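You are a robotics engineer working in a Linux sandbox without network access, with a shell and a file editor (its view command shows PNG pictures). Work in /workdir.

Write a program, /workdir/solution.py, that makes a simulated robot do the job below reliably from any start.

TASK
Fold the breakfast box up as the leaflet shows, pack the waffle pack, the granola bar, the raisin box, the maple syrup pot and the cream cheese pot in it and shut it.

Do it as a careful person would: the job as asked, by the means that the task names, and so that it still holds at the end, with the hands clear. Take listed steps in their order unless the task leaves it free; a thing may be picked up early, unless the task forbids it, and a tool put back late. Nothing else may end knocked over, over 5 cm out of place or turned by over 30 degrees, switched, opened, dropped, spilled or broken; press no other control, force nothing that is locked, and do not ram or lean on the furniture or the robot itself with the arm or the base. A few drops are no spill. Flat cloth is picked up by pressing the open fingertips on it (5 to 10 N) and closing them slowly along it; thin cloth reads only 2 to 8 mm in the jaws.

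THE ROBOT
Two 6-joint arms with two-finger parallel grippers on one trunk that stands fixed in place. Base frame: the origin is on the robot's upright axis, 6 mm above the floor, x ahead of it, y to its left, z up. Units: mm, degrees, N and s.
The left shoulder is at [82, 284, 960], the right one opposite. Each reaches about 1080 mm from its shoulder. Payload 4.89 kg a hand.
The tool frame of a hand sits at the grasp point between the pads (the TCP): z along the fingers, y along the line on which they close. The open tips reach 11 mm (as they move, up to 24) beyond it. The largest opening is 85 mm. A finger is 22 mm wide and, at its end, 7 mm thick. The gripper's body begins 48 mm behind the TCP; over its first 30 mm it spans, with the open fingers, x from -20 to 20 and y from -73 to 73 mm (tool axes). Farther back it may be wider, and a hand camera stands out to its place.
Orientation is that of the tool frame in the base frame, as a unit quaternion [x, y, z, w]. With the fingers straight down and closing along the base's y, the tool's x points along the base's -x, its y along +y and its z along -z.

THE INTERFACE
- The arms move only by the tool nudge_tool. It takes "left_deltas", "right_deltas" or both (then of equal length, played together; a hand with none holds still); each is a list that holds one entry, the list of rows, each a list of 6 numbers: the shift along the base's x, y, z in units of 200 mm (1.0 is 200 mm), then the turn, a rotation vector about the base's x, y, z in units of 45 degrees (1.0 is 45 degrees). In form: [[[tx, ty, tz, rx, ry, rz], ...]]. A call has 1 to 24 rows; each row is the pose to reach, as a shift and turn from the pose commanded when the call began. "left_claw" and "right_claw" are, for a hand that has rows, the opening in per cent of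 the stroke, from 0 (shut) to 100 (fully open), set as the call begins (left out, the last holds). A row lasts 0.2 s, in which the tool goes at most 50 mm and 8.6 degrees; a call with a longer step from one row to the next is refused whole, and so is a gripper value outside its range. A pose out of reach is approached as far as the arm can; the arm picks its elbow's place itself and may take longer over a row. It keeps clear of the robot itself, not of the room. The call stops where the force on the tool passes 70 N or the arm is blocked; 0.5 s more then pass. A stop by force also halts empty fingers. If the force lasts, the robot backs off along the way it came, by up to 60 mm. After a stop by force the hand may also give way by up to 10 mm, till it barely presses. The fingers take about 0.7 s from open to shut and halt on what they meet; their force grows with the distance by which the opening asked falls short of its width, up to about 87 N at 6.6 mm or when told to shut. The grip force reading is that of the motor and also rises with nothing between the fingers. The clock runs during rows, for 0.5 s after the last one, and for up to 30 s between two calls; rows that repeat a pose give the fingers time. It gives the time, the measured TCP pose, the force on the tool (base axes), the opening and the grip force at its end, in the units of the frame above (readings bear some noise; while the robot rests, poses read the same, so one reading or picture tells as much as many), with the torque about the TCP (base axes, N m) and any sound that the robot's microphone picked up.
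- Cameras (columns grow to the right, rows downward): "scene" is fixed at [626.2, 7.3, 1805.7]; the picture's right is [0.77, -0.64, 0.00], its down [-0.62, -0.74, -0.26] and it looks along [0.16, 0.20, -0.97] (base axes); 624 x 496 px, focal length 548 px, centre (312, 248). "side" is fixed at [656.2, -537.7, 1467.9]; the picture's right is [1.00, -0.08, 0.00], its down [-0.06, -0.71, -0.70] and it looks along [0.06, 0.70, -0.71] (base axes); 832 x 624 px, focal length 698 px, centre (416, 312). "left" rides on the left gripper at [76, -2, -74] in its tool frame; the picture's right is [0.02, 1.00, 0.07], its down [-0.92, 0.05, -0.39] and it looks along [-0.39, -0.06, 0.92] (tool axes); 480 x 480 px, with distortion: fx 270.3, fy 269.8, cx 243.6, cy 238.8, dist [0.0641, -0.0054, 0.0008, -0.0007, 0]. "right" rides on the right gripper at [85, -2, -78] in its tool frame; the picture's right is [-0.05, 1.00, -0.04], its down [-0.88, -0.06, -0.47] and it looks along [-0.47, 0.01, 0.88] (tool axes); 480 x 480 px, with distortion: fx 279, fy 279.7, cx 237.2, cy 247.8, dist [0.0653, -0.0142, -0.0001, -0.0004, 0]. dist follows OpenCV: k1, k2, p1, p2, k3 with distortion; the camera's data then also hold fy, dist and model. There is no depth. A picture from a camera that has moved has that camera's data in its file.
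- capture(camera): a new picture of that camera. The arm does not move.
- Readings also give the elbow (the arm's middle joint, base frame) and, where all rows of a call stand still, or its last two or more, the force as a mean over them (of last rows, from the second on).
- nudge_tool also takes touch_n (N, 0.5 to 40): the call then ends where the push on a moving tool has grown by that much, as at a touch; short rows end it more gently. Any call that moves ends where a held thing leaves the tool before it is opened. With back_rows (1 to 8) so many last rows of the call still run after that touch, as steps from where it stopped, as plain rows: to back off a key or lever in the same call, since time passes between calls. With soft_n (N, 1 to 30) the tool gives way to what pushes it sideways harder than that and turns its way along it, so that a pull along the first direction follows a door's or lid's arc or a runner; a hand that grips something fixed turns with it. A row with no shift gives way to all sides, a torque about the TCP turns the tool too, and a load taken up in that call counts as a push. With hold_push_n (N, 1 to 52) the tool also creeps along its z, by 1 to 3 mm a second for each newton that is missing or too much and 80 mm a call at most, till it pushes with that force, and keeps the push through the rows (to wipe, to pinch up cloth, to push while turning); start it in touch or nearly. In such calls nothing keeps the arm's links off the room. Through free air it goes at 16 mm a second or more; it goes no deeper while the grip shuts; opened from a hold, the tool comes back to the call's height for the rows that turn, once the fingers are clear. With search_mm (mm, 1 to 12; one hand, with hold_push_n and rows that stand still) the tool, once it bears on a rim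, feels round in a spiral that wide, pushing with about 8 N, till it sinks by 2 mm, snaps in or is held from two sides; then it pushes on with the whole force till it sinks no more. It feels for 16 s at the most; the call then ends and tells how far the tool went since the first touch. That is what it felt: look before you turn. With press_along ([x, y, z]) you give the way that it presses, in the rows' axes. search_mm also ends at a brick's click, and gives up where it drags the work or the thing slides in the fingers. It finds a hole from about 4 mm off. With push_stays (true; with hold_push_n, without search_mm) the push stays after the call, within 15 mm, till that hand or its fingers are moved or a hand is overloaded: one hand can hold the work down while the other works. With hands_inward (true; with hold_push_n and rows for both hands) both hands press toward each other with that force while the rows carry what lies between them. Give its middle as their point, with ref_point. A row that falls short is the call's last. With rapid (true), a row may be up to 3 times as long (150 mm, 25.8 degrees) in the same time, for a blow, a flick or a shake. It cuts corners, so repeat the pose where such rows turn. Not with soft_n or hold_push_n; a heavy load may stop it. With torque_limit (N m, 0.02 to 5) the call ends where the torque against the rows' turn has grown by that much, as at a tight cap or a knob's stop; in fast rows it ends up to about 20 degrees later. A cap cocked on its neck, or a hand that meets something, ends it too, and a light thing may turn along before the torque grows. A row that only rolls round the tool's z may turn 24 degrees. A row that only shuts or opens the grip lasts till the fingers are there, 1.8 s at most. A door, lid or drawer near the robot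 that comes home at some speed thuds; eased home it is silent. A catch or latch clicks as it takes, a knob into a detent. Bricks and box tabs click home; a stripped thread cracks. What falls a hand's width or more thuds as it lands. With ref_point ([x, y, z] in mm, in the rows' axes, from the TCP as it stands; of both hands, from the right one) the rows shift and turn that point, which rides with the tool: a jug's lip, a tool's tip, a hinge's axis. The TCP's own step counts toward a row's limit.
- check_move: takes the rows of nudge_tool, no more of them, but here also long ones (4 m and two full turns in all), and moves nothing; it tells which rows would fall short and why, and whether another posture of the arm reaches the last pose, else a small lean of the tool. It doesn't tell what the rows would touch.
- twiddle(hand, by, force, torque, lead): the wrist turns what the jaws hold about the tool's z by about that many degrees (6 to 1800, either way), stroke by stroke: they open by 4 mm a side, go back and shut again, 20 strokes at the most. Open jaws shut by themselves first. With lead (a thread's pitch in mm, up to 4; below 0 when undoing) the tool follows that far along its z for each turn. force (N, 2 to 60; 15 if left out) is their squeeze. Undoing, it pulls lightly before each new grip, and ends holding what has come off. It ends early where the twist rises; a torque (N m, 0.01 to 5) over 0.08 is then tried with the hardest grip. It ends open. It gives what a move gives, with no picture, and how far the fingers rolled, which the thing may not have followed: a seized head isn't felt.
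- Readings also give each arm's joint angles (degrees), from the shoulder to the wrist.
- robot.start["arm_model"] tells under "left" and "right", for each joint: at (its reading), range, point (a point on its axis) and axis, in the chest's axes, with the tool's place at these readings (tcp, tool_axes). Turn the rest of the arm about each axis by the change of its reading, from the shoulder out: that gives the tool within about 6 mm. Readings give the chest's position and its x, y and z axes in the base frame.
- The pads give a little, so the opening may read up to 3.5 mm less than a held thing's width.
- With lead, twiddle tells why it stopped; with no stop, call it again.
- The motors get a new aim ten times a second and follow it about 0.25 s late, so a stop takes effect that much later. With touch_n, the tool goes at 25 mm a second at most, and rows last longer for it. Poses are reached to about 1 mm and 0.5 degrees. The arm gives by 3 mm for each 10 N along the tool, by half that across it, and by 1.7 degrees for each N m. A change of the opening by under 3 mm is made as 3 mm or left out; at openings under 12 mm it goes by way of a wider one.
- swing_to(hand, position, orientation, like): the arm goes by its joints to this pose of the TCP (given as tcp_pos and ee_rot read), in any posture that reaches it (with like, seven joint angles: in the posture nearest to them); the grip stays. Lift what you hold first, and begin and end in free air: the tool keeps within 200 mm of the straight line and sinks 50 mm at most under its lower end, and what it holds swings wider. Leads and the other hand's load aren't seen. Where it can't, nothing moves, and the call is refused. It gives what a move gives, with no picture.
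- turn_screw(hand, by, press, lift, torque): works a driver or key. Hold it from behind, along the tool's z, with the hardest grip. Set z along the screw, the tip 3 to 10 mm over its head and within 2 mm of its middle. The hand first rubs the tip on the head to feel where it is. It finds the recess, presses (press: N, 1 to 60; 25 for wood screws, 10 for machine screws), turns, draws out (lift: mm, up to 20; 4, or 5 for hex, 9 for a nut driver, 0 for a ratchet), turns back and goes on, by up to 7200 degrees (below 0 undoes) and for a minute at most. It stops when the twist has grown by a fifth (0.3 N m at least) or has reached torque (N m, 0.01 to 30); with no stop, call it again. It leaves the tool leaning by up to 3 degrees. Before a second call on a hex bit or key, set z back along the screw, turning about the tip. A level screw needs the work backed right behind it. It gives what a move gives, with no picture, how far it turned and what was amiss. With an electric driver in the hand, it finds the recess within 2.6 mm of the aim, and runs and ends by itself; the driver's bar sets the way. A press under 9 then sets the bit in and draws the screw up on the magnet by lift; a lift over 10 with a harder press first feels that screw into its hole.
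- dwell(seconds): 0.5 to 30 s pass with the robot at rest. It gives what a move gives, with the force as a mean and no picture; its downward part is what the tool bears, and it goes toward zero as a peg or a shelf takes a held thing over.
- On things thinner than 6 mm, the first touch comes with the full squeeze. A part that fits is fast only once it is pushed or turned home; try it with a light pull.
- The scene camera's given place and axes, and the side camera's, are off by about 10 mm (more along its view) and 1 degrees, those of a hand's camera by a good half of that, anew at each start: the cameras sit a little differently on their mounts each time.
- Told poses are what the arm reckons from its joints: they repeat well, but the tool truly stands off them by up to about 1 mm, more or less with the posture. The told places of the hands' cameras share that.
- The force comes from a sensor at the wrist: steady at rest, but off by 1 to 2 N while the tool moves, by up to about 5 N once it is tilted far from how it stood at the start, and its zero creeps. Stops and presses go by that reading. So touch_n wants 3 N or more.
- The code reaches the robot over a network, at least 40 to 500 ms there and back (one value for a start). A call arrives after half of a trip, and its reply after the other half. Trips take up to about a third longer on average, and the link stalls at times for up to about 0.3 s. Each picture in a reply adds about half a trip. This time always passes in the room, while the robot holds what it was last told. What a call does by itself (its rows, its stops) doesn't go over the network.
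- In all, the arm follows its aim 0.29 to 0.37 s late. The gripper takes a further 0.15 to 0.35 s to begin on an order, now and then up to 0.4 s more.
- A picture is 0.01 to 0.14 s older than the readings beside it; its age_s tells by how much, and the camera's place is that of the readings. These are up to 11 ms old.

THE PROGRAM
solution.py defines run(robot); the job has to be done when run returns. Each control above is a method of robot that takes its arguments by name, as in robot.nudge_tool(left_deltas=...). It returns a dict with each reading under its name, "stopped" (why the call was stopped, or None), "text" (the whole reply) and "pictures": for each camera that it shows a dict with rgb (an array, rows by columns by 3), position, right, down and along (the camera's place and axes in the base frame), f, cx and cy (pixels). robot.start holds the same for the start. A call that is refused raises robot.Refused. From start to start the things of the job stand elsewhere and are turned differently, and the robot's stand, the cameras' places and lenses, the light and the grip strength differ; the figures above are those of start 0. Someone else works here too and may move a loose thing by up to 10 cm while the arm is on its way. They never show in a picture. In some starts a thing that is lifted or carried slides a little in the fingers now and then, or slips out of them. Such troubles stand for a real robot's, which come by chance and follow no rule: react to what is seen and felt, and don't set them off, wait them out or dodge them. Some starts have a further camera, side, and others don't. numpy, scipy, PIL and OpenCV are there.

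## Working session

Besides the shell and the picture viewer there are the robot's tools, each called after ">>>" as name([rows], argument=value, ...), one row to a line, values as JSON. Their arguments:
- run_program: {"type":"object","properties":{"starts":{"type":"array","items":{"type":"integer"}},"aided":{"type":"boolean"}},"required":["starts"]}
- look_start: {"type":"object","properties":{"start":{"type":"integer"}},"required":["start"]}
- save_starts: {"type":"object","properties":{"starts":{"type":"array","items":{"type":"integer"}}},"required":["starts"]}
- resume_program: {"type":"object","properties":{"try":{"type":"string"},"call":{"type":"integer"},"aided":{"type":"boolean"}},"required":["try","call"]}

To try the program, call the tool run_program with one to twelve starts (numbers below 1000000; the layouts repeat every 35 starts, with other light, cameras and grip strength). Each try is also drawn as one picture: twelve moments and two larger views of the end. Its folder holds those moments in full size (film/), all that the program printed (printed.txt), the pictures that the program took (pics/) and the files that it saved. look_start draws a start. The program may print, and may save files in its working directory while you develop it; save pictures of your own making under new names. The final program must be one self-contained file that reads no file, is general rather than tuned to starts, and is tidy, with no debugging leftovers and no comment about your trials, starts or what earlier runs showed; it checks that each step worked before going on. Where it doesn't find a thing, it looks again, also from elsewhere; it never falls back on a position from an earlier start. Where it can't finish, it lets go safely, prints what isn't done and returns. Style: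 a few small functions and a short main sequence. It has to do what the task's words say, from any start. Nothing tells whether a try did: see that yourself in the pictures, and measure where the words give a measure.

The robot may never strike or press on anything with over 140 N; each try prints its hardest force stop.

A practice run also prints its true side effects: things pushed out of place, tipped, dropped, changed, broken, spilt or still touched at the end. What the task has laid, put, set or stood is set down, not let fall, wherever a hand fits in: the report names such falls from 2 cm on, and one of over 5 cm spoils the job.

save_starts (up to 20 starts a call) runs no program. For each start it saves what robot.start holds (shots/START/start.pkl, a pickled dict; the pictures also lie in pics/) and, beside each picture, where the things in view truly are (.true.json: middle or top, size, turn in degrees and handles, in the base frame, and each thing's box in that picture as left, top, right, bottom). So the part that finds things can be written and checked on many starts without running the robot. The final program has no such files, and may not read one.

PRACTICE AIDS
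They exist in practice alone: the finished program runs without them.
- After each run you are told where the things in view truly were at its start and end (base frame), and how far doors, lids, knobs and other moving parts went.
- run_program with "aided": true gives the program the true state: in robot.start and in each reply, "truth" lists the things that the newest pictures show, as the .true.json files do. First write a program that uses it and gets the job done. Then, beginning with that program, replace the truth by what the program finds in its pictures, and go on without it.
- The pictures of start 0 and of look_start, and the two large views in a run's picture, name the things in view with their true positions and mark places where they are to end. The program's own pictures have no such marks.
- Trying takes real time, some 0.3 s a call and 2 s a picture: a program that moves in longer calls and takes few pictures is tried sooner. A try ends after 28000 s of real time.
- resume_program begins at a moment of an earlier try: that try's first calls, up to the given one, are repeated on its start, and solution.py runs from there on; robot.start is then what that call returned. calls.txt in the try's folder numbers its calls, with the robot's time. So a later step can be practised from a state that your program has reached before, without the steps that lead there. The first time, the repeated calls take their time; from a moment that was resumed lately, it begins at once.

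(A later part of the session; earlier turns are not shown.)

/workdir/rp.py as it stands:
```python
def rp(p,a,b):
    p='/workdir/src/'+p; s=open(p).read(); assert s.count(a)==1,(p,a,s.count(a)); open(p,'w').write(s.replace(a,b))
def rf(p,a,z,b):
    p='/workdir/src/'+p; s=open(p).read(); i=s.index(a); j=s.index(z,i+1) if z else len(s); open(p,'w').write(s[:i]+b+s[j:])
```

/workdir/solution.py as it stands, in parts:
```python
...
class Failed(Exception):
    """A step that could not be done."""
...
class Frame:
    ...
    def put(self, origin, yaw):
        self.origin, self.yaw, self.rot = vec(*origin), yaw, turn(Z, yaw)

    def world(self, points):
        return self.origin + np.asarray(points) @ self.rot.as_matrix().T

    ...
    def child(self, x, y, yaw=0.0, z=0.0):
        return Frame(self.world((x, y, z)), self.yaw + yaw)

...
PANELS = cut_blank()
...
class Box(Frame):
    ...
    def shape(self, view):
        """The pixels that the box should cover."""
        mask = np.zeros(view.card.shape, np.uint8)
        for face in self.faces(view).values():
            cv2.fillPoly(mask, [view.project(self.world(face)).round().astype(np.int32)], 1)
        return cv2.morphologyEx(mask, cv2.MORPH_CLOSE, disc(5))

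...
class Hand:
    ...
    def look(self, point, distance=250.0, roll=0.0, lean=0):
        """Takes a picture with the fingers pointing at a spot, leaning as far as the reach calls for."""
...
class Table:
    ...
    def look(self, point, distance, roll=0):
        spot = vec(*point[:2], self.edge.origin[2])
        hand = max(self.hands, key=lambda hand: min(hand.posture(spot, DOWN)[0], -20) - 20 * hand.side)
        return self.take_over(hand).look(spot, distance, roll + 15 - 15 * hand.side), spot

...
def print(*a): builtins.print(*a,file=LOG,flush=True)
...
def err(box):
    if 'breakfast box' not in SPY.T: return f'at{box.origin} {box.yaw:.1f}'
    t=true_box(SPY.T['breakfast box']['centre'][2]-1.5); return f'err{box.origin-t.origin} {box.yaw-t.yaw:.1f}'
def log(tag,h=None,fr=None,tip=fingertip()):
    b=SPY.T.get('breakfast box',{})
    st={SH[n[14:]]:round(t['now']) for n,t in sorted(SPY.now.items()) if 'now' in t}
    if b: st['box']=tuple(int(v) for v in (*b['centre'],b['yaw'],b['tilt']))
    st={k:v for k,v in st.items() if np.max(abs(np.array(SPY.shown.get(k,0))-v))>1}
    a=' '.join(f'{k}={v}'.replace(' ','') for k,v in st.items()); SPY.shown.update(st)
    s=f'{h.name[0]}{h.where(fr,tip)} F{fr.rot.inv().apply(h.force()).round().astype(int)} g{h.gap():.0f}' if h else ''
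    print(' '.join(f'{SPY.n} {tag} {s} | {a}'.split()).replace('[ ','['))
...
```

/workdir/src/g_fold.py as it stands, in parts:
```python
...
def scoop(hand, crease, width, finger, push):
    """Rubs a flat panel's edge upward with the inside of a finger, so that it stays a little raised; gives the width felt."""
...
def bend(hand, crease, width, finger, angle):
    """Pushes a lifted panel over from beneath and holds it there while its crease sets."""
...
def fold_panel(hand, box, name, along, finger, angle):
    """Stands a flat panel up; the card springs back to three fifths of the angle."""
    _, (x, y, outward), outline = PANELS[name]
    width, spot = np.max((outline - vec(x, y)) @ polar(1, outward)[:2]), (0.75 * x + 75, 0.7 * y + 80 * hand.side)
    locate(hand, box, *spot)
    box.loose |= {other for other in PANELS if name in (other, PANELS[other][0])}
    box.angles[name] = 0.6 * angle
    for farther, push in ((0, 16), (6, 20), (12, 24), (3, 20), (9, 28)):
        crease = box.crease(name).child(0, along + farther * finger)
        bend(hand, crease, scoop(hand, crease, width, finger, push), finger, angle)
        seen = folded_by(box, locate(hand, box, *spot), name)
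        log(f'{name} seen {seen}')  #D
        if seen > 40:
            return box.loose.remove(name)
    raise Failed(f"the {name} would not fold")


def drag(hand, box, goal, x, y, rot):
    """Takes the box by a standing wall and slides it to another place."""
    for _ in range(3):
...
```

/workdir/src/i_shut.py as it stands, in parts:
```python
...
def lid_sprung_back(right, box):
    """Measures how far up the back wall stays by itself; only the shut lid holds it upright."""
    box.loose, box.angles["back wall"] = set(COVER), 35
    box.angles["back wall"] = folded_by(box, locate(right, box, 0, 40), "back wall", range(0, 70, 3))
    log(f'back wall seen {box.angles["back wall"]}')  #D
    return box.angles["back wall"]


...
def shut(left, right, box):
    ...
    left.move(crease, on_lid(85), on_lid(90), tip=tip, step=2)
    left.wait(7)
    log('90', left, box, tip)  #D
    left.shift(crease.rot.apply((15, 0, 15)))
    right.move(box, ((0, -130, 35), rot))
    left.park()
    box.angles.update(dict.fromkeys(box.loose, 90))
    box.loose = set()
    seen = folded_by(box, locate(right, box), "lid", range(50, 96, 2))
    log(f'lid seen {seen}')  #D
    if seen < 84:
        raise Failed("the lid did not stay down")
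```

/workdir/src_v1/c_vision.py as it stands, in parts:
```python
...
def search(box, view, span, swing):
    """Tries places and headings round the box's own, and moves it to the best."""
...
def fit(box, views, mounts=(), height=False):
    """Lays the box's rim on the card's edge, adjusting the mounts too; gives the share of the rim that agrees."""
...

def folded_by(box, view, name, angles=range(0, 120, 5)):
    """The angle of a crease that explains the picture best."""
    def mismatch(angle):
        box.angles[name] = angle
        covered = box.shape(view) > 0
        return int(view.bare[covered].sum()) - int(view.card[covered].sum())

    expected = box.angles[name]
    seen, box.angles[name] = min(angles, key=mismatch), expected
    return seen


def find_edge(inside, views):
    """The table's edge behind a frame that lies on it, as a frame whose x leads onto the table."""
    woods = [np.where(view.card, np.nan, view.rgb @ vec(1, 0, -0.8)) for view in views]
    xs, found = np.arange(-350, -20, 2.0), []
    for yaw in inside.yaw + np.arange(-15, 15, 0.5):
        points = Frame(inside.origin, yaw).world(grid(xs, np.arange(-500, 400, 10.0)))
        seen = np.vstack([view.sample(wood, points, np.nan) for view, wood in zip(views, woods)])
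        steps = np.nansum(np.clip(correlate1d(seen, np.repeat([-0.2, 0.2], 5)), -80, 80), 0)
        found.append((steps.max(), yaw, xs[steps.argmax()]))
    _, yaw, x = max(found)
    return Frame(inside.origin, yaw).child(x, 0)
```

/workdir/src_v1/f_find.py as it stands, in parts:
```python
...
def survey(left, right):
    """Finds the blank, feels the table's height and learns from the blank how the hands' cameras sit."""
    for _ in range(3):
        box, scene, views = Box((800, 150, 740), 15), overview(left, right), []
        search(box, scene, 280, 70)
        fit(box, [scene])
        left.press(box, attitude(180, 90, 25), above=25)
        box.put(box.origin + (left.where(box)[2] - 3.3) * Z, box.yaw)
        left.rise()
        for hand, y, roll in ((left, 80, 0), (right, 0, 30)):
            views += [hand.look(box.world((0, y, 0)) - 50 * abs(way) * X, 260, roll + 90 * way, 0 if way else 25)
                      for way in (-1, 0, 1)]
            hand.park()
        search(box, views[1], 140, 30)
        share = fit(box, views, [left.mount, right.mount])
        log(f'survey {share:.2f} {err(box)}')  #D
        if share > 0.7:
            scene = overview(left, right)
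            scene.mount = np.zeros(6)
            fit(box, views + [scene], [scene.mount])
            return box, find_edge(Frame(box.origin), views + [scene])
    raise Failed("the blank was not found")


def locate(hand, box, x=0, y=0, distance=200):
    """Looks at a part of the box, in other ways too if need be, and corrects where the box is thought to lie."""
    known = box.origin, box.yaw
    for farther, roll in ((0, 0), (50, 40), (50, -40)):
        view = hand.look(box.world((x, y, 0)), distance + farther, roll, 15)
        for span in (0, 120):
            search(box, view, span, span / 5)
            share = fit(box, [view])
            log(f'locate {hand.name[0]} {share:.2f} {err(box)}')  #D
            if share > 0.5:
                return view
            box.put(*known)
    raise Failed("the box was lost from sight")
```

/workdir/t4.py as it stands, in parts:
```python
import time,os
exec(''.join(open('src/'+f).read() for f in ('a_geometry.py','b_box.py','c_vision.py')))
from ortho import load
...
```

View /workdir/v/a.png

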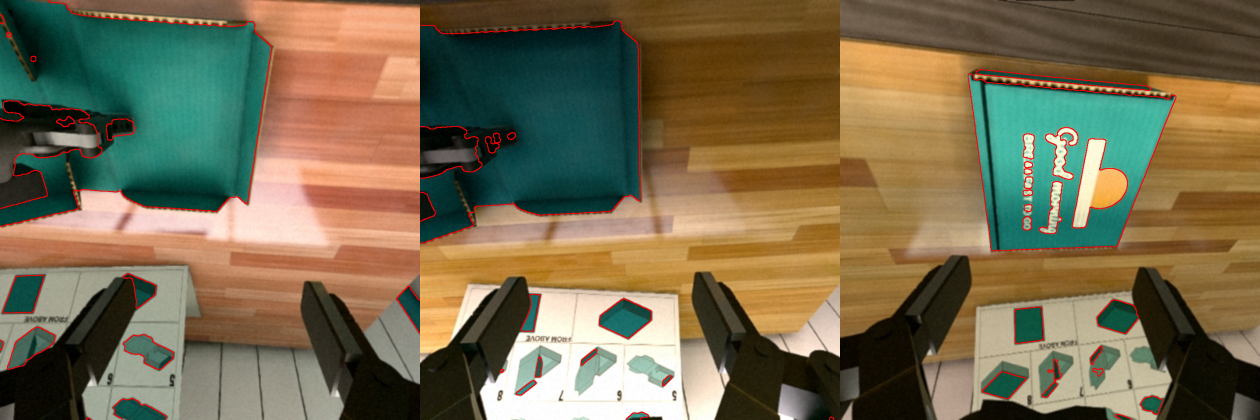

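```bash
cd /workdir && python3 - <<'E'
from rp import *
rf('c_vision.py','def folded_by','def find_edge','')
rf('f_find.py','def locate',None,'''def locate(hand, box, x=0, y=0, agreement=0.5):
    """Looks at a part of the box, in other ways too if need be, and corrects where the box is thought to lie."""
    known = box.origin, box.yaw
    for distance, roll in ((200, 0), (250, 40), (250, -40)):
        view = hand.look(box.world((x, y, 0)), distance, roll, 15)
        for span in (0, 120):
            search(box, view, span, span / 5)
            share = fit(box, [view])  #D
            log(f'locate {hand.name[0]} {share:.2f} {err(box)}')  #D
            if share > agreement:
                return view
            box.put(*known)
    raise Failed("the box was lost from sight")


def crease_angle(hand, box, name, angles, x=0, y=0):
    """Looks at the box and gives that angle of a crease which explains the picture best."""
    def mismatch(angle):
        box.angles[name] = angle
        covered = box.shape(view) > 0
        return int(view.bare[covered].sum()) - int(view.card[covered].sum())

    view, expected = locate(hand, box, x, y, 0.3), box.angles[name]
    seen, box.angles[name] = min(angles, key=mismatch), expected
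    log(f'{name} seen {seen}')  #D
    return seen


''')
rf('g_fold.py','''    locate(hand, box, *spot)
    box.loose''','''    raise Failed(f"the {name} would not fold")''','''    for farther, push in ((0, 16), (6, 20), (12, 24), (3, 20), (9, 28)):
        locate(hand, box, *spot)
        crease = box.crease(name).child(0, along + farther * finger)
        bend(hand, crease, scoop(hand, crease, width, finger, push), finger, angle)
        box.loose |= {other for other in PANELS if name in (other, PANELS[other][0])}
        box.angles[name] = 0.6 * angle
        seen = crease_angle(hand, box, name, range(0, 120, 5), *spot)
        box.loose.remove(name)
        if seen > 40:
            return
        box.angles[name] = seen
''')
rp('i_shut.py','''folded_by(box, locate(right, box, 0, 40), "back wall", range(0, 70, 3))
    log(f'back wall seen {box.angles["back wall"]}')  #D
''','''crease_angle(right, box, "back wall", range(0, 70, 3), 0, 40)
''')
rp('i_shut.py','''    seen = folded_by(box, locate(right, box), "lid", range(50, 96, 2))
    log(f'lid seen {seen}')  #D
    if seen < 84:
''','''    if crease_angle(right, box, "lid", range(50, 96, 2)) < 84:
''')
rp('f_find.py',"share = fit(box, views, [left.mount, right.mount])\n","share = fit(box, views, [left.mount, right.mount])  #D\n")
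E
cat > bf <<'E'
#!/usr/bin/env python3
# final build -> solution.py
import glob,ast
s=''.join(l for f in sorted(glob.glob('/workdir/src/[a-w]*.py'))+['/workdir/main.py'] for l in open(f) if not l.rstrip().endswith('#D'))
s=s.replace('if share > agreement','if fit(box, [view]) > agreement').replace('if share > 0.7','if fit(box, views, [left.mount, right.mount]) > 0.7')
s=open('/workdir/src/head.txt').read()+s
ast.parse(s); assert 'log(' not in s and 'Spy' not in s and 'open(' not in s
open('/workdir/solution.py','w').write(s); print(s.count('\n'),'lines')
E
chmod +x bf; cat > src/head.txt <<'E'
"""Folds the breakfast box in the leaflet's order, packs the five pieces of food in it and shuts it.

Lengths are in mm and angles in degrees. In the box's frame, x leads away from the robot and y toward the lid.
"""
E
./bf && cp solution.py final_v2.py; ./bd main.py
```

```text
1020 lines
```

>>> run_program(starts=[199,200,201,202,204,205,206,207,209,177,189,208], aided=true)

```text
start 199: the program ran to its end; ended at 1622 s after 781 calls; force stops 0; side effects: none; picture: runs/055_start199/film.png
truly, at the start (base frame, mm): breakfast box middle [811.0, 129.0, 740.0], turned 22.0 degrees; waffle pack middle [892.0, -144.0, 748.0], turned -177.0 degrees; breakfast box inside top [811.0, 131.0, 742.0], turned 22.0 degrees; granola bar middle [885.0, -303.0, 748.0], turned -42.0 degrees; raisin box middle [940.0, -208.0, 747.0], turned -168.0 degrees; maple syrup pot middle [802.0, -155.0, 748.0], turned -77.0 degrees; cream cheese pot middle [762.0, -234.0, 748.0], turned -110.0 degrees; breakfast box left back ear middle [649.0, 191.0, 740.0], turned to 0.0 degrees (shut 90.0, open 0.0); breakfast box left side middle [692.0, 82.0, 740.0],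 turned to 0.0 degrees (shut 90.0, open 0.0); breakfast box left lid wing middle [615.0, 304.0, 740.0], turned to 0.0 degrees (shut 90.0, open 0.0); breakfast box left front ear middle [736.0, -27.0, 740.0], turned to -0.0 degrees (shut 90.0, open 0.0); breakfast box back wall middle [768.0, 239.0, 740.0], turned to -0.0 degrees (shut 90.0, open 0.0); breakfast box lid middle [726.0, 344.0, 740.0], turned to 0.0 degrees (shut 90.0, open 0.0)
truly, at the end (base frame, mm): breakfast box middle [716.0, 110.0, 740.0], turned -4.0 degrees; waffle pack middle [671.0, 93.0, 751.0], turned 86.0 degrees; breakfast box inside top [716.0, 112.0, 742.0], turned -4.0 degrees; granola bar middle [730.0, 90.0, 751.0], turned 86.0 degrees; raisin box middle [706.0, 169.0, 750.0], turned 176.0 degrees; maple syrup pot middle [776.0, 75.0, 751.0], turned 175.0 degrees; cream cheese pot middle [781.0, 140.0, 751.0], turned -175.0 degrees; breakfast box left back ear middle [650.0, 203.0, 767.0], turned to 89.5 degrees (shut 90.0, open 0.0); breakfast box back wall middle [722.0, 202.0, 767.0], turned to 87.6 degrees (shut 90.0, open 0.0); breakfast box left lid wing middle [621.0, 120.0, 773.0], turned to 94.9 degrees (shut 90.0, open 0.0); breakfast box left side middle [615.0, 117.0, 767.0], turned to 89.9 degrees (shut 90.0, open 0.0)
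truly, parts that move: breakfast box left back ear turns from 90 (shut) to 0 (open) degrees: 0 at the start, -22.7 to 147.4 on the way, 89.5 at the end; breakfast box left side turns from 90 (shut) to 0 (open) degrees: 0 at the start, 0 to 151.1 on the way, 89.9 at the end; breakfast box left lid wing turns from 90 (shut) to 0 (open) degrees: 0 at the start, 0 to 159.8 on the way, 94.9 at the end; breakfast box left front ear turns from 90 (shut) to 0 (open) degrees: -0 at the start, -45.2 to 146.9 on the way, 89.6 at the end; breakfast box back wall turns from 90 (shut) to 0 (open) degrees: -0 at the start, -0 to 90.5 on the way, 87.6 at the end; breakfast box lid turns from 90 (shut) to 0 (open) degrees: 0 at the start, -1 to 91.8 on the way, 91.8 at the end; breakfast box lid flap turns from 90 (shut) to 0 (open) degrees: 0 at the start, 0 to 119.4 on the way, 87.9 at the end; breakfast box right lid wing turns from 90 (shut) to 0 (open) degrees: 0 at the start, 0 to 160.8 on the way, 95.8 at the end

start 200: the program ran to its end; ended at 1565 s after 770 calls; force stops 0; side effects: none; picture: runs/055_start200/film.png
truly, at the start (base frame, mm): breakfast box middle [719.0, 160.0, 743.0], turned 2.0 degrees; waffle pack middle [850.0, -137.0, 752.0], turned 172.0 degrees; breakfast box inside top [719.0, 161.0, 745.0], turned 2.0 degrees; granola bar middle [1034.0, -103.0, 751.0], turned -3.0 degrees; raisin box middle [684.0, -101.0, 751.0], turned 28.0 degrees; maple syrup pot middle [668.0, -232.0, 751.0], turned -75.0 degrees; cream cheese pot middle [774.0, -304.0, 751.0], turned -48.0 degrees; breakfast box back wall middle [714.0, 278.0, 743.0], turned to -0.0 degrees (shut 90.0, open 0.0); breakfast box left side middle [591.0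, 155.0, 743.0], turned to -0.0 degrees (shut 90.0, open 0.0); breakfast box left back ear middle [586.0, 272.0, 743.0], turned to 0.0 degrees (shut 90.0, open 0.0); breakfast box front wall middle [723.0, 41.0, 743.0], turned to -0.0 degrees (shut 90.0, open 0.0); breakfast box right side middle [847.0, 165.0, 743.0], turned to 0.0 degrees (shut 90.0, open 0.0); breakfast box lid middle [710.0, 391.0, 743.0], turned to 0.0 degrees (shut 90.0, open 0.0); breakfast box right back ear middle [842.0, 282.0, 743.0], turned to 0.0 degrees (shut 90.0, open 0.0); breakfast box left front ear middle [595.0, 37.0, 743.0], turned to -0.0 degrees (shut 90.0, open 0.0); breakfast box left lid wing middle [592.0, 390.0, 743.0], turned to 0.0 degrees (shut 90.0, open 0.0)
truly, at the end (base frame, mm): breakfast box middle [702.0, 132.0, 743.0], turned 7.0 degrees; waffle pack middle [661.0, 107.0, 755.0], turned 97.0 degrees; breakfast box inside top [702.0, 134.0, 745.0], turned 7.0 degrees; granola bar middle [721.0, 116.0, 754.0], turned -82.0 degrees; raisin box middle [680.0, 190.0, 754.0], turned -172.0 degrees; maple syrup pot middle [769.0, 111.0, 754.0], turned 6.0 degrees; cream cheese pot middle [760.0, 175.0, 754.0], turned -144.0 degrees; breakfast box left back ear middle [620.0, 212.0, 770.0], turned to 89.5 degrees (shut 90.0, open 0.0); breakfast box back wall middle [691.0, 225.0, 770.0], turned to 87.5 degrees (shut 90.0, open 0.0); breakfast box right back ear middle [764.0, 229.0, 770.0], turned to 89.5 degrees (shut 90.0, open 0.0); breakfast box left lid wing middle [608.0, 124.0, 779.0], turned to 96.1 degrees (shut 90.0, open 0.0); breakfast box lid middle [702.0, 140.0, 799.0], turned to 90.4 degrees (shut 90.0, open 0.0); breakfast box left side middle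 [602.0, 120.0, 770.0], turned to 89.9 degrees (shut 90.0, open 0.0)
truly, parts that move: breakfast box back wall turns from 90 (shut) to 0 (open) degrees: -0 at the start, -0.1 to 90.5 on the way, 87.5 at the end; breakfast box left side turns from 90 (shut) to 0 (open) degrees: -0 at the start, -0 to 151.6 on the way, 89.9 at the end; breakfast box left back ear turns from 90 (shut) to 0 (open) degrees: 0 at the start, -25.1 to 146.5 on the way, 89.5 at the end; breakfast box front wall turns from 90 (shut) to 0 (open) degrees: -0 at the start, -0 to 90.5 on the way, 89.5 at the end; breakfast box right side turns from 90 (shut) to 0 (open) degrees: 0 at the start, 0 to 149.2 on the way, 89.8 at the end; breakfast box lid turns from 90 (shut) to 0 (open) degrees: 0 at the start, -1.2 to 90.4 on the way, 90.4 at the end; breakfast box right back ear turns from 90 (shut) to 0 (open) degrees: 0 at the start, -37.9 to 148.1 on the way, 89.5 at the end; breakfast box left front ear turns from 90 (shut) to 0 (open) degrees: -0 at the start, -47.7 to 147.6 on the way, 89.6 at the end

start 201: the program ran to its end; ended at 1400 s after 803 calls; force stops 0; side effects: none; picture: runs/055_start201/film.png
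truly, at the start (base frame, mm): breakfast box middle [784.0, 157.0, 733.0], turned -15.0 degrees; waffle pack middle [912.0, -192.0, 741.0], turned 105.0 degrees; breakfast box inside top [784.0, 159.0, 735.0], turned -15.0 degrees; granola bar middle [929.0, -68.0, 740.0], turned 142.0 degrees; raisin box middle [746.0, -287.0, 741.0], turned 148.0 degrees; maple syrup pot middle [740.0, -110.0, 741.0], turned -139.0 degrees; cream cheese pot middle [830.0, -187.0, 741.0], turned -83.0 degrees; breakfast box left side middle [660.0, 191.0, 733.0], turned to 0.0 degrees (shut 90.0, open 0.0); breakfast box left back ear middle [691.0, 304.0, 733.0], turned to 0.0 degrees (shut 90.0, open 0.0); breakfast box left front ear middle [629.0, 77.0, 733.0], turned to -0.0 degrees (shut 90.0, open 0.0); breakfast box back wall middle [815.0, 271.0, 733.0], turned to -0.0 degrees (shut 90.0, open 0.0); breakfast box left lid wing middle [731.0, 414.0, 733.0], turned to 0.0 degrees (shut 90.0, open 0.0); breakfast box lid middle [844.0, 380.0, 733.0], turned to 0.0 degrees (shut 90.0, open 0.0); breakfast box front wall middle [753.0, 43.0, 733.0], turned to -0.0 degrees (shut 90.0, open 0.0); breakfast box wall top middle [745.0, 14.0, 733.0], turned to -0.0 degrees (shut 90.0, open 0.0); breakfast box inner wall middle [737.0, -14.0, 733.0], turned to -0.0 degrees (shut 90.0, open 0.0)
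truly, at the end (base frame, mm): breakfast box middle [736.0, 86.0, 733.0], turned -7.0 degrees; waffle pack middle [688.0, 72.0, 744.0], turned 83.0 degrees; breakfast box inside top [736.0, 88.0, 735.0], turned -7.0 degrees; granola bar middle [748.0, 67.0, 743.0], turned 82.0 degrees; raisin box middle [729.0, 148.0, 744.0], turned 173.0 degrees; maple syrup pot middle [795.0, 48.0, 744.0], turned 171.0 degrees; cream cheese pot middle [801.0, 113.0, 744.0], turned -178.0 degrees; breakfast box left back ear middle [676.0, 184.0, 760.0], turned to 89.5 degrees (shut 90.0, open 0.0); breakfast box back wall middle [748.0, 178.0, 760.0], turned to 87.6 degrees (shut 90.0, open 0.0)
truly, parts that move: breakfast box left side turns from 90 (shut) to 0 (open) degrees: 0 at the start, 0 to 152.6 on the way, 89.8 at the end; breakfast box left back ear turns from 90 (shut) to 0 (open) degrees: 0 at the start, -27.2 to 147.6 on the way, 89.5 at the end; breakfast box left front ear turns from 90 (shut) to 0 (open) degrees: -0 at the start, -51.2 to 147.3 on the way, 89.6 at the end; breakfast box back wall turns from 90 (shut) to 0 (open) degrees: -0 at the start, -0.2 to 90.5 on the way, 87.6 at the end; breakfast box left lid wing turns from 90 (shut) to 0 (open) degrees: 0 at the start, 0 to 160 on the way, 94.8 at the end; breakfast box lid turns from 90 (shut) to 0 (open) degrees: 0 at the start, -1.1 to 92.2 on the way, 92.2 at the end; breakfast box front wall turns from 90 (shut) to 0 (open) degrees: -0 at the start, -0 to 90.5 on the way, 89.5 at the end; breakfast box wall top turns from 90 (shut) to 0 (open) degrees: -0 at the start, -0 to 98.4 on the way, 91 at the end

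start 202: the program ran to its end; ended at 1509 s after 809 calls; force stops 0; side effects: none; picture: runs/055_start202/film.png
truly, at the start (base frame, mm): breakfast box middle [742.0, 171.0, 745.0], turned -5.0 degrees; waffle pack middle [1001.0, -108.0, 755.0], turned -36.0 degrees; breakfast box inside top [742.0, 173.0, 747.0], turned -5.0 degrees; granola bar middle [841.0, -122.0, 753.0], turned -101.0 degrees; raisin box middle [645.0, -89.0, 753.0], turned -61.0 degrees; maple syrup pot middle [778.0, -140.0, 754.0], turned 95.0 degrees; cream cheese pot middle [749.0, -218.0, 754.0], turned 100.0 degrees; breakfast box left back ear middle [624.0, 299.0, 745.0], turned to 0.0 degrees (shut 90.0, open 0.0); breakfast box left side middle [614.0, 182.0, 745.0], turned to 0.0 degrees (shut 90.0, open 0.0); breakfast box left front ear middle [604.0, 65.0, 745.0], turned to -0.0 degrees (shut 90.0, open 0.0); breakfast box left lid wing middle [644.0, 415.0, 745.0], turned to 0.0 degrees (shut 90.0, open 0.0); breakfast box back wall middle [752.0, 289.0, 745.0], turned to -0.0 degrees (shut 90.0, open 0.0); breakfast box lid middle [761.0, 402.0, 745.0], turned to 0.0 degrees (shut 90.0, open 0.0); breakfast box front wall middle [732.0, 54.0, 745.0], turned to -0.0 degrees (shut 90.0, open 0.0); breakfast box wall top middle [729.0, 24.0, 745.0], turned to -0.0 degrees (shut 90.0, open 0.0); breakfast box inner wall middle [727.0, -5.0, 745.0], turned to -0.0 degrees (shut 90.0, open 0.0)
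truly, at the end (base frame, mm): breakfast box middle [705.0, 123.0, 745.0], turned 2.0 degrees; waffle pack middle [662.0, 99.0, 758.0], turned 92.0 degrees; breakfast box inside top [705.0, 125.0, 747.0], turned 2.0 degrees; granola bar middle [721.0, 104.0, 756.0], turned 92.0 degrees; raisin box middle [689.0, 183.0, 756.0], turned -179.0 degrees; maple syrup pot middle [767.0, 94.0, 757.0], turned 1.0 degrees; cream cheese pot middle [766.0, 159.0, 757.0], turned -149.0 degrees; breakfast box left back ear middle [630.0, 210.0, 772.0], turned to 89.5 degrees (shut 90.0, open 0.0); breakfast box back wall middle [702.0, 216.0, 772.0], turned to 88.0 degrees (shut 90.0, open 0.0); breakfast box left lid wing middle [609.0, 123.0, 779.0], turned to 94.7 degrees (shut 90.0, open 0.0); breakfast box left side middle [603.0, 120.0, 772.0], turned to 89.7 degrees (shut 90.0, open 0.0); breakfast box right back ear middle [774.0, 214.0, 772.0], turned to 89.5 degrees (shut 90.0, open 0.0); breakfast box lid middle [704.0, 130.0, 800.0], turned to 91.1 degrees (shut 90.0, open 0.0)
truly, parts that move: breakfast box left back ear turns from 90 (shut) to 0 (open) degrees: 0 at the start, -21.6 to 147.6 on the way, 89.5 at the end; breakfast box left side turns from 90 (shut) to 0 (open) degrees: 0 at the start, 0 to 150.3 on the way, 89.7 at the end; breakfast box left front ear turns from 90 (shut) to 0 (open) degrees: -0 at the start, -42.9 to 147 on the way, 89.6 at the end; breakfast box left lid wing turns from 90 (shut) to 0 (open) degrees: 0 at the start, 0 to 160.1 on the way, 94.7 at the end; breakfast box back wall turns from 90 (shut) to 0 (open) degrees: -0 at the start, -0 to 90.5 on the way, 88 at the end; breakfast box lid turns from 90 (shut) to 0 (open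) degrees: 0 at the start, -1.2 to 91.1 on the way, 91.1 at the end; breakfast box front wall turns from 90 (shut) to 0 (open) degrees: -0 at the start, -0 to 90.5 on the way, 89.5 at the end; breakfast box wall top turns from 90 (shut) to 0 (open) degrees: -0 at the start, -0 to 98.4 on the way, 91.6 at the end

start 204: the program ran to its end; ended at 1471 s after 804 calls; force stops 0; side effects: none; picture: runs/055_start204/film.png
truly, at the start (base frame, mm): breakfast box middle [735.0, 181.0, 746.0], turned 9.0 degrees; waffle pack middle [929.0, -288.0, 754.0], turned -112.0 degrees; breakfast box inside top [735.0, 183.0, 747.0], turned 9.0 degrees; granola bar middle [969.0, -107.0, 754.0], turned 124.0 degrees; raisin box middle [837.0, -252.0, 753.0], turned 117.0 degrees; maple syrup pot middle [674.0, -87.0, 753.0], turned -162.0 degrees; cream cheese pot middle [1047.0, -163.0, 753.0], turned 73.0 degrees; breakfast box left side middle [609.0, 160.0, 746.0], turned to -0.0 degrees (shut 90.0, open 0.0); breakfast box left back ear middle [590.0, 276.0, 746.0], turned to 0.0 degrees (shut 90.0, open 0.0); breakfast box back wall middle [716.0, 298.0, 746.0], turned to -0.0 degrees (shut 90.0, open 0.0); breakfast box left front ear middle [628.0, 44.0, 746.0], turned to -0.0 degrees (shut 90.0, open 0.0); breakfast box left lid wing middle [581.0, 394.0, 746.0], turned to 0.0 degrees (shut 90.0, open 0.0); breakfast box front wall middle [754.0, 64.0, 746.0], turned to -0.0 degrees (shut 90.0, open 0.0); breakfast box lid middle [698.0, 409.0, 746.0], turned to 0.0 degrees (shut 90.0, open 0.0); breakfast box wall top middle [759.0, 35.0, 746.0], turned to -0.0 degrees (shut 90.0, open 0.0); breakfast box right side middle [862.0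, 202.0, 746.0], turned to 0.0 degrees (shut 90.0, open 0.0)
truly, at the end (base frame, mm): breakfast box middle [711.0, 111.0, 746.0], turned 2.0 degrees; waffle pack middle [668.0, 91.0, 757.0], turned 92.0 degrees; breakfast box inside top [711.0, 113.0, 747.0], turned 2.0 degrees; granola bar middle [728.0, 93.0, 757.0], turned 92.0 degrees; raisin box middle [694.0, 172.0, 756.0], turned -178.0 degrees; maple syrup pot middle [774.0, 84.0, 756.0], turned 1.0 degrees; cream cheese pot middle [773.0, 149.0, 756.0], turned 62.0 degrees; breakfast box left back ear middle [636.0, 197.0, 773.0], turned to 89.5 degrees (shut 90.0, open 0.0); breakfast box back wall middle [708.0, 204.0, 773.0], turned to 87.6 degrees (shut 90.0, open 0.0); breakfast box left lid wing middle [616.0, 111.0, 779.0], turned to 95.1 degrees (shut 90.0, open 0.0); breakfast box left side middle [610.0, 108.0, 773.0], turned to 89.8 degrees (shut 90.0, open 0.0); breakfast box right back ear middle [780.0, 202.0, 773.0], turned to 89.5 degrees (shut 90.0, open 0.0); breakfast box lid middle [711.0, 118.0, 800.0], turned to 91.9 degrees (shut 90.0, open 0.0)
truly, parts that move: breakfast box left side turns from 90 (shut) to 0 (open) degrees: -0 at the start, -0 to 147.5 on the way, 89.8 at the end; breakfast box left back ear turns from 90 (shut) to 0 (open) degrees: 0 at the start, -14.4 to 147.2 on the way, 89.5 at the end; breakfast box back wall turns from 90 (shut) to 0 (open) degrees: -0 at the start, -0.1 to 90.5 on the way, 87.6 at the end; breakfast box left front ear turns from 90 (shut) to 0 (open) degrees: -0 at the start, -30.9 to 146.9 on the way, 89.6 at the end; breakfast box left lid wing turns from 90 (shut) to 0 (open) degrees: 0 at the start, 0 to 159.5 on the way, 95.1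 at the end; breakfast box front wall turns from 90 (shut) to 0 (open) degrees: -0 at the start, -0 to 90.5 on the way, 89.5 at the end; breakfast box lid turns from 90 (shut) to 0 (open) degrees: 0 at the start, -1.1 to 91.9 on the way, 91.9 at the end; breakfast box wall top turns from 90 (shut) to 0 (open) degrees: -0 at the start, -0 to 98.5 on the way, 92.4 at the end

start 205: the program ran to its end; ended at 1458 s after 838 calls; force stops 0; side effects: none; picture: runs/055_start205/film.png
truly, at the start (base frame, mm): breakfast box middle [738.0, 159.0, 743.0], turned -2.0 degrees; waffle pack middle [970.0, 31.0, 752.0], turned 47.0 degrees; breakfast box inside top [738.0, 161.0, 745.0], turned -2.0 degrees; granola bar middle [660.0, -202.0, 750.0], turned -179.0 degrees; raisin box middle [1015.0, -125.0, 751.0], turned 43.0 degrees; maple syrup pot middle [676.0, -97.0, 752.0], turned -101.0 degrees; cream cheese pot middle [760.0, -93.0, 752.0], turned -123.0 degrees; breakfast box left lid wing middle [628.0, 398.0, 743.0], turned to 0.0 degrees (shut 90.0, open 0.0); breakfast box lid middle [745.0, 391.0, 743.0], turned to 0.0 degrees (shut 90.0, open 0.0); breakfast box left back ear middle [614.0, 281.0, 743.0], turned to 0.0 degrees (shut 90.0, open 0.0); breakfast box back wall middle [742.0, 278.0, 743.0], turned to -0.0 degrees (shut 90.0, open 0.0); breakfast box lid flap middle [749.0, 499.0, 743.0], turned to 0.0 degrees (shut 90.0, open 0.0); breakfast box right lid wing middle [863.0, 390.0, 743.0], turned to 0.0 degrees (shut 90.0, open 0.0); breakfast box left side middle [610.0, 164.0, 743.0], turned to -0.0 degrees (shut 90.0, open 0.0); breakfast box right back ear middle [870.0, 273.0, 743.0], turned to 0.0 degrees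 (shut 90.0, open 0.0); breakfast box right side middle [866.0, 155.0, 743.0], turned to 0.0 degrees (shut 90.0, open 0.0)
truly, at the end (base frame, mm): breakfast box middle [719.0, 104.0, 743.0], turned -4.0 degrees; waffle pack middle [674.0, 85.0, 755.0], turned 86.0 degrees; breakfast box inside top [719.0, 105.0, 745.0], turned -4.0 degrees; granola bar middle [734.0, 84.0, 753.0], turned 86.0 degrees; raisin box middle [709.0, 166.0, 754.0], turned 177.0 degrees; maple syrup pot middle [780.0, 71.0, 755.0], turned -5.0 degrees; cream cheese pot middle [785.0, 135.0, 755.0], turned -4.0 degrees; breakfast box left back ear middle [653.0, 197.0, 770.0], turned to 89.5 degrees (shut 90.0, open 0.0); breakfast box back wall middle [725.0, 196.0, 770.0], turned to 87.7 degrees (shut 90.0, open 0.0); breakfast box left lid wing middle [625.0, 113.0, 777.0], turned to 95.5 degrees (shut 90.0, open 0.0); breakfast box left side middle [618.0, 110.0, 770.0], turned to 89.6 degrees (shut 90.0, open 0.0)
truly, parts that move: breakfast box left lid wing turns from 90 (shut) to 0 (open) degrees: 0 at the start, 0 to 159.6 on the way, 95.5 at the end; breakfast box lid turns from 90 (shut) to 0 (open) degrees: 0 at the start, -1.1 to 91.6 on the way, 91.6 at the end; breakfast box left back ear turns from 90 (shut) to 0 (open) degrees: 0 at the start, -17.6 to 146.6 on the way, 89.5 at the end; breakfast box back wall turns from 90 (shut) to 0 (open) degrees: -0 at the start, -0 to 90.5 on the way, 87.7 at the end; breakfast box lid flap turns from 90 (shut) to 0 (open) degrees: 0 at the start, 0 to 121.5 on the way, 88 at the end; breakfast box right lid wing turns from 90 (shut) to 0 (open) degrees: 0 at the start, 0 to 159.5 on the way, 95 at the end; breakfast box left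 side turns from 90 (shut) to 0 (open) degrees: -0 at the start, -0 to 148.9 on the way, 89.6 at the end; breakfast box right back ear turns from 90 (shut) to 0 (open) degrees: 0 at the start, -34.8 to 148 on the way, 89.5 at the end

start 206: the program ran to its end; ended at 1852 s after 1010 calls; force stops 0; side effects: none; picture: runs/055_start206/film.png
truly, at the start (base frame, mm): breakfast box middle [771.0, 91.0, 733.0], turned 21.0 degrees; waffle pack middle [981.0, -98.0, 742.0], turned 101.0 degrees; breakfast box inside top [771.0, 93.0, 734.0], turned 21.0 degrees; granola bar middle [891.0, -287.0, 741.0], turned -86.0 degrees; raisin box middle [640.0, -269.0, 741.0], turned 91.0 degrees; maple syrup pot middle [695.0, -167.0, 742.0], turned -141.0 degrees; cream cheese pot middle [780.0, -250.0, 742.0], turned -97.0 degrees; breakfast box left back ear middle [610.0, 155.0, 733.0], turned to 0.0 degrees (shut 90.0, open 0.0); breakfast box left lid wing middle [577.0, 268.0, 733.0], turned to 0.0 degrees (shut 90.0, open 0.0); breakfast box left side middle [652.0, 45.0, 733.0], turned to 0.0 degrees (shut 90.0, open 0.0); breakfast box back wall middle [729.0, 201.0, 733.0], turned to -0.0 degrees (shut 90.0, open 0.0); breakfast box lid middle [688.0, 307.0, 733.0], turned to -0.0 degrees (shut 90.0, open 0.0); breakfast box lid flap middle [649.0, 408.0, 733.0], turned to 0.0 degrees (shut 90.0, open 0.0); breakfast box left front ear middle [694.0, -65.0, 733.0], turned to -0.0 degrees (shut 90.0, open 0.0); breakfast box right lid wing middle [797.0, 353.0, 733.0], turned to 0.0 degrees (shut 90.0, open 0.0); breakfast box right back ear middle [849.0, 247.0, 733.0], turned to 0.0 degrees (shut 90.0, open 0.0)
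truly, at the end (base frame, mm): breakfast box middle [699.0, 129.0, 733.0], turned -6.0 degrees; waffle pack middle [653.0, 114.0, 745.0], turned 84.0 degrees; breakfast box inside top [699.0, 131.0, 734.0], turned -6.0 degrees; granola bar middle [714.0, 110.0, 744.0], turned 84.0 degrees; raisin box middle [691.0, 190.0, 744.0], turned 174.0 degrees; maple syrup pot middle [758.0, 93.0, 745.0], turned 173.0 degrees; cream cheese pot middle [764.0, 157.0, 745.0], turned -157.0 degrees; breakfast box left back ear middle [636.0, 224.0, 760.0], turned to 89.4 degrees (shut 90.0, open 0.0); breakfast box back wall middle [708.0, 221.0, 760.0], turned to 87.6 degrees (shut 90.0, open 0.0); breakfast box left lid wing middle [605.0, 142.0, 765.0], turned to 94.4 degrees (shut 90.0, open 0.0); breakfast box left side middle [598.0, 139.0, 760.0], turned to 89.3 degrees (shut 90.0, open 0.0); breakfast box lid middle [700.0, 136.0, 786.0], turned to 92.4 degrees (shut 90.0, open 0.0); breakfast box right back ear middle [780.0, 210.0, 760.0], turned to 89.5 degrees (shut 90.0, open 0.0)
truly, parts that move: breakfast box left back ear turns from 90 (shut) to 0 (open) degrees: 0 at the start, -13 to 147.8 on the way, 89.4 at the end; breakfast box left lid wing turns from 90 (shut) to 0 (open) degrees: 0 at the start, 0 to 160.3 on the way, 94.4 at the end; breakfast box left side turns from 90 (shut) to 0 (open) degrees: 0 at the start, 0 to 146.6 on the way, 89.3 at the end; breakfast box back wall turns from 90 (shut) to 0 (open) degrees: -0 at the start, -0 to 90.5 on the way, 87.6 at the end; breakfast box lid turns from 90 (shut) to 0 (open) degrees: -0 at the start, -1.1 to 92.4 on the way, 92.4 at the end; breakfast box lid flap turns from 90 (shut) to 0 (open) degrees: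 0 at the start, 0 to 118.8 on the way, 87.4 at the end; breakfast box left front ear turns from 90 (shut) to 0 (open) degrees: -0 at the start, -27.9 to 146.9 on the way, 89.6 at the end; breakfast box right lid wing turns from 90 (shut) to 0 (open) degrees: 0 at the start, 0 to 160.7 on the way, 95.9 at the end

start 207: the program ran to its end; ended at 1512 s after 759 calls; force stops 0; side effects: none; picture: runs/055_start207/film.png
truly, at the start (base frame, mm): breakfast box middle [770.0, 272.0, 734.0], turned 19.0 degrees; waffle pack middle [803.0, -191.0, 742.0], turned 154.0 degrees; breakfast box inside top [770.0, 274.0, 735.0], turned 19.0 degrees; granola bar middle [1022.0, -215.0, 741.0], turned 149.0 degrees; raisin box middle [664.0, -315.0, 741.0], turned 18.0 degrees; maple syrup pot middle [660.0, -168.0, 741.0], turned 129.0 degrees; cream cheese pot middle [753.0, -112.0, 741.0], turned -133.0 degrees; breakfast box left side middle [649.0, 231.0, 734.0], turned to 0.0 degrees (shut 90.0, open 0.0); breakfast box left front ear middle [687.0, 119.0, 734.0], turned to 0.0 degrees (shut 90.0, open 0.0); breakfast box left back ear middle [611.0, 342.0, 734.0], turned to 0.0 degrees (shut 90.0, open 0.0); breakfast box front wall middle [809.0, 160.0, 734.0], turned to -0.0 degrees (shut 90.0, open 0.0); breakfast box wall top middle [818.0, 132.0, 734.0], turned to -0.0 degrees (shut 90.0, open 0.0); breakfast box back wall middle [732.0, 384.0, 734.0], turned to -0.0 degrees (shut 90.0, open 0.0); breakfast box inner wall middle [828.0, 104.0, 734.0], turned to -0.0 degrees (shut 90.0, open 0.0); breakfast box right side middle [892.0, 313.0, 734.0], turned to -0.0 degrees (shut 90.0, open 0.0); breakfast box left lid wing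 middle [583.0, 456.0, 734.0], turned to 0.0 degrees (shut 90.0, open 0.0)
truly, at the end (base frame, mm): breakfast box middle [717.0, 108.0, 734.0], turned -8.0 degrees; waffle pack middle [670.0, 93.0, 745.0], turned 82.0 degrees; breakfast box inside top [717.0, 110.0, 735.0], turned -8.0 degrees; raisin box middle [711.0, 169.0, 744.0], turned 172.0 degrees; maple syrup pot middle [774.0, 69.0, 744.0], turned -9.0 degrees; breakfast box left back ear middle [658.0, 206.0, 760.0], turned to 89.5 degrees (shut 90.0, open 0.0); breakfast box back wall middle [730.0, 200.0, 760.0], turned to 87.5 degrees (shut 90.0, open 0.0); breakfast box left lid wing middle [623.0, 125.0, 768.0], turned to 95.6 degrees (shut 90.0, open 0.0); breakfast box left side middle [617.0, 122.0, 760.0], turned to 89.9 degrees (shut 90.0, open 0.0)
truly, parts that move: breakfast box left side turns from 90 (shut) to 0 (open) degrees: 0 at the start, 0 to 150.8 on the way, 89.9 at the end; breakfast box left front ear turns from 90 (shut) to 0 (open) degrees: 0 at the start, -44.7 to 146.9 on the way, 89.6 at the end; breakfast box left back ear turns from 90 (shut) to 0 (open) degrees: 0 at the start, -22.9 to 146.8 on the way, 89.5 at the end; breakfast box front wall turns from 90 (shut) to 0 (open) degrees: -0 at the start, -0 to 90.2 on the way, 89.5 at the end; breakfast box wall top turns from 90 (shut) to 0 (open) degrees: -0 at the start, -0 to 98.1 on the way, 92.8 at the end; breakfast box back wall turns from 90 (shut) to 0 (open) degrees: -0 at the start, -0.1 to 90.5 on the way, 87.5 at the end; breakfast box inner wall turns from 90 (shut) to 0 (open) degrees: -0 at the start, -0 to 109.3 on the way, 86.4 at the end; breakfast box right side turns from 90 (shut) to 0 (open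) degrees: -0 at the start, -0 to 151.3 on the way, 89.9 at the end

start 209: the program ran to its end; ended at 1325 s after 761 calls; force stops 0; side effects: none; picture: runs/055_start209/film.png
truly, at the start (base frame, mm): breakfast box middle [779.0, 136.0, 740.0], turned -14.0 degrees; waffle pack middle [962.0, -222.0, 749.0], turned 53.0 degrees; breakfast box inside top [780.0, 138.0, 741.0], turned -14.0 degrees; granola bar middle [857.0, -114.0, 748.0], turned 25.0 degrees; raisin box middle [756.0, -333.0, 747.0], turned -20.0 degrees; maple syrup pot middle [726.0, -145.0, 747.0], turned -86.0 degrees; cream cheese pot middle [684.0, -242.0, 747.0], turned -141.0 degrees; breakfast box left side middle [655.0, 168.0, 740.0], turned to 0.0 degrees (shut 90.0, open 0.0); breakfast box left front ear middle [626.0, 54.0, 740.0], turned to -0.0 degrees (shut 90.0, open 0.0); breakfast box left back ear middle [684.0, 282.0, 740.0], turned to 0.0 degrees (shut 90.0, open 0.0); breakfast box front wall middle [750.0, 22.0, 740.0], turned to -0.0 degrees (shut 90.0, open 0.0); breakfast box wall top middle [743.0, -7.0, 740.0], turned to -0.0 degrees (shut 90.0, open 0.0); breakfast box inner wall middle [736.0, -36.0, 740.0], turned to -0.0 degrees (shut 90.0, open 0.0); breakfast box back wall middle [808.0, 251.0, 740.0], turned to -0.0 degrees (shut 90.0, open 0.0); breakfast box left lid wing middle [723.0, 393.0, 740.0], turned to 0.0 degrees (shut 90.0, open 0.0)
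truly, at the end (base frame, mm): breakfast box middle [699.0, 132.0, 740.0], turned 3.0 degrees; waffle pack middle [656.0, 109.0, 752.0], turned 93.0 degrees; breakfast box inside top [699.0, 134.0, 741.0], turned 3.0 degrees; granola bar middle [716.0, 113.0, 751.0], turned 93.0 degrees; raisin box middle [682.0, 190.0, 750.0], turned -177.0 degrees; maple syrup pot middle [764.0, 105.0, 750.0], turned -177.0 degrees; cream cheese pot middle [759.0, 170.0, 750.0], turned 2.0 degrees; breakfast box left back ear middle [622.0, 216.0, 767.0], turned to 89.5 degrees (shut 90.0, open 0.0); breakfast box back wall middle [694.0, 224.0, 767.0], turned to 87.5 degrees (shut 90.0, open 0.0); breakfast box left lid wing middle [604.0, 130.0, 775.0], turned to 94.8 degrees (shut 90.0, open 0.0); breakfast box left side middle [598.0, 126.0, 767.0], turned to 89.9 degrees (shut 90.0, open 0.0); breakfast box right back ear middle [766.0, 224.0, 767.0], turned to 89.5 degrees (shut 90.0, open 0.0); breakfast box lid middle [699.0, 139.0, 796.0], turned to 90.7 degrees (shut 90.0, open 0.0)
truly, parts that move: breakfast box left side turns from 90 (shut) to 0 (open) degrees: 0 at the start, 0 to 149.9 on the way, 89.9 at the end; breakfast box left front ear turns from 90 (shut) to 0 (open) degrees: -0 at the start, -41.4 to 146.8 on the way, 89.6 at the end; breakfast box left back ear turns from 90 (shut) to 0 (open) degrees: 0 at the start, -20.7 to 147 on the way, 89.5 at the end; breakfast box front wall turns from 90 (shut) to 0 (open) degrees: -0 at the start, -0 to 90.5 on the way, 89.5 at the end; breakfast box wall top turns from 90 (shut) to 0 (open) degrees: -0 at the start, -0 to 98.4 on the way, 92.6 at the end; breakfast box inner wall turns from 90 (shut) to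 0 (open) degrees: -0 at the start, -0 to 108.9 on the way, 86.7 at the end; breakfast box back wall turns from 90 (shut) to 0 (open) degrees: -0 at the start, -0 to 90.5 on the way, 87.5 at the end; breakfast box left lid wing turns from 90 (shut) to 0 (open) degrees: 0 at the start, 0 to 159.2 on the way, 94.8 at the end

start 177: the program ran to its end; ended at 1482 s after 761 calls; force stops 0; side effects: none; picture: runs/055_start177/film.png
truly, at the start (base frame, mm): breakfast box middle [877.0, 189.0, 743.0], turned 23.0 degrees; waffle pack middle [850.0, -243.0, 752.0], turned -154.0 degrees; breakfast box inside top [877.0, 190.0, 744.0], turned 23.0 degrees; granola bar middle [907.0, -93.0, 751.0], turned -63.0 degrees; raisin box middle [965.0, -333.0, 750.0], turned 161.0 degrees; maple syrup pot middle [796.0, -161.0, 751.0], turned -8.0 degrees; cream cheese pot middle [767.0, -71.0, 751.0], turned 49.0 degrees; breakfast box left back ear middle [713.0, 246.0, 743.0], turned to 0.0 degrees (shut 90.0, open 0.0); breakfast box left lid wing middle [676.0, 358.0, 743.0], turned to 0.0 degrees (shut 90.0, open 0.0); breakfast box left side middle [760.0, 138.0, 743.0], turned to 0.0 degrees (shut 90.0, open 0.0); breakfast box back wall middle [830.0, 297.0, 743.0], turned to -0.0 degrees (shut 90.0, open 0.0); breakfast box lid middle [786.0, 401.0, 743.0], turned to 0.0 degrees (shut 90.0, open 0.0); breakfast box lid flap middle [743.0, 501.0, 743.0], turned to 0.0 degrees (shut 90.0, open 0.0); breakfast box left front ear middle [806.0, 30.0, 743.0], turned to -0.0 degrees (shut 90.0, open 0.0)
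truly, at the end (base frame, mm): breakfast box middle [749.0, 124.0, 743.0], turned 3.0 degrees; waffle pack middle [707.0, 102.0, 755.0], turned 93.0 degrees; breakfast box inside top [749.0, 126.0, 744.0], turned 3.0 degrees; granola bar middle [767.0, 106.0, 754.0], turned 93.0 degrees; raisin box middle [732.0, 183.0, 753.0], turned -177.0 degrees; maple syrup pot middle [815.0, 97.0, 754.0], turned 172.0 degrees; cream cheese pot middle [809.0, 162.0, 754.0], turned 2.0 degrees; breakfast box left back ear middle [673.0, 209.0, 769.0], turned to 89.5 degrees (shut 90.0, open 0.0); breakfast box back wall middle [745.0, 217.0, 769.0], turned to 87.6 degrees (shut 90.0, open 0.0); breakfast box left lid wing middle [654.0, 123.0, 776.0], turned to 95.4 degrees (shut 90.0, open 0.0); breakfast box left side middle [648.0, 119.0, 769.0], turned to 89.8 degrees (shut 90.0, open 0.0)
truly, parts that move: breakfast box left back ear turns from 90 (shut) to 0 (open) degrees: 0 at the start, -17.4 to 147.2 on the way, 89.5 at the end; breakfast box left lid wing turns from 90 (shut) to 0 (open) degrees: 0 at the start, 0 to 159.5 on the way, 95.4 at the end; breakfast box left side turns from 90 (shut) to 0 (open) degrees: 0 at the start, 0 to 148.7 on the way, 89.8 at the end; breakfast box back wall turns from 90 (shut) to 0 (open) degrees: -0 at the start, -0.1 to 90.5 on the way, 87.6 at the end; breakfast box lid turns from 90 (shut) to 0 (open) degrees: 0 at the start, -1.1 to 91.7 on the way, 91.7 at the end; breakfast box lid flap turns from 90 (shut) to 0 (open) degrees: 0 at the start, 0 to 119.6 on the way, 87.9 at the end; breakfast box left front ear turns from 90 (shut) to 0 (open) degrees: -0 at the start, -36.1 to 147 on the way, 89.6 at the end; breakfast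 box right side turns from 90 (shut) to 0 (open) degrees: 0 at the start, 0 to 149.8 on the way, 89.9 at the end

start 189: the program ran to its end; ended at 1616 s after 849 calls; force stops 0; side effects: none; picture: runs/055_start189/film.png
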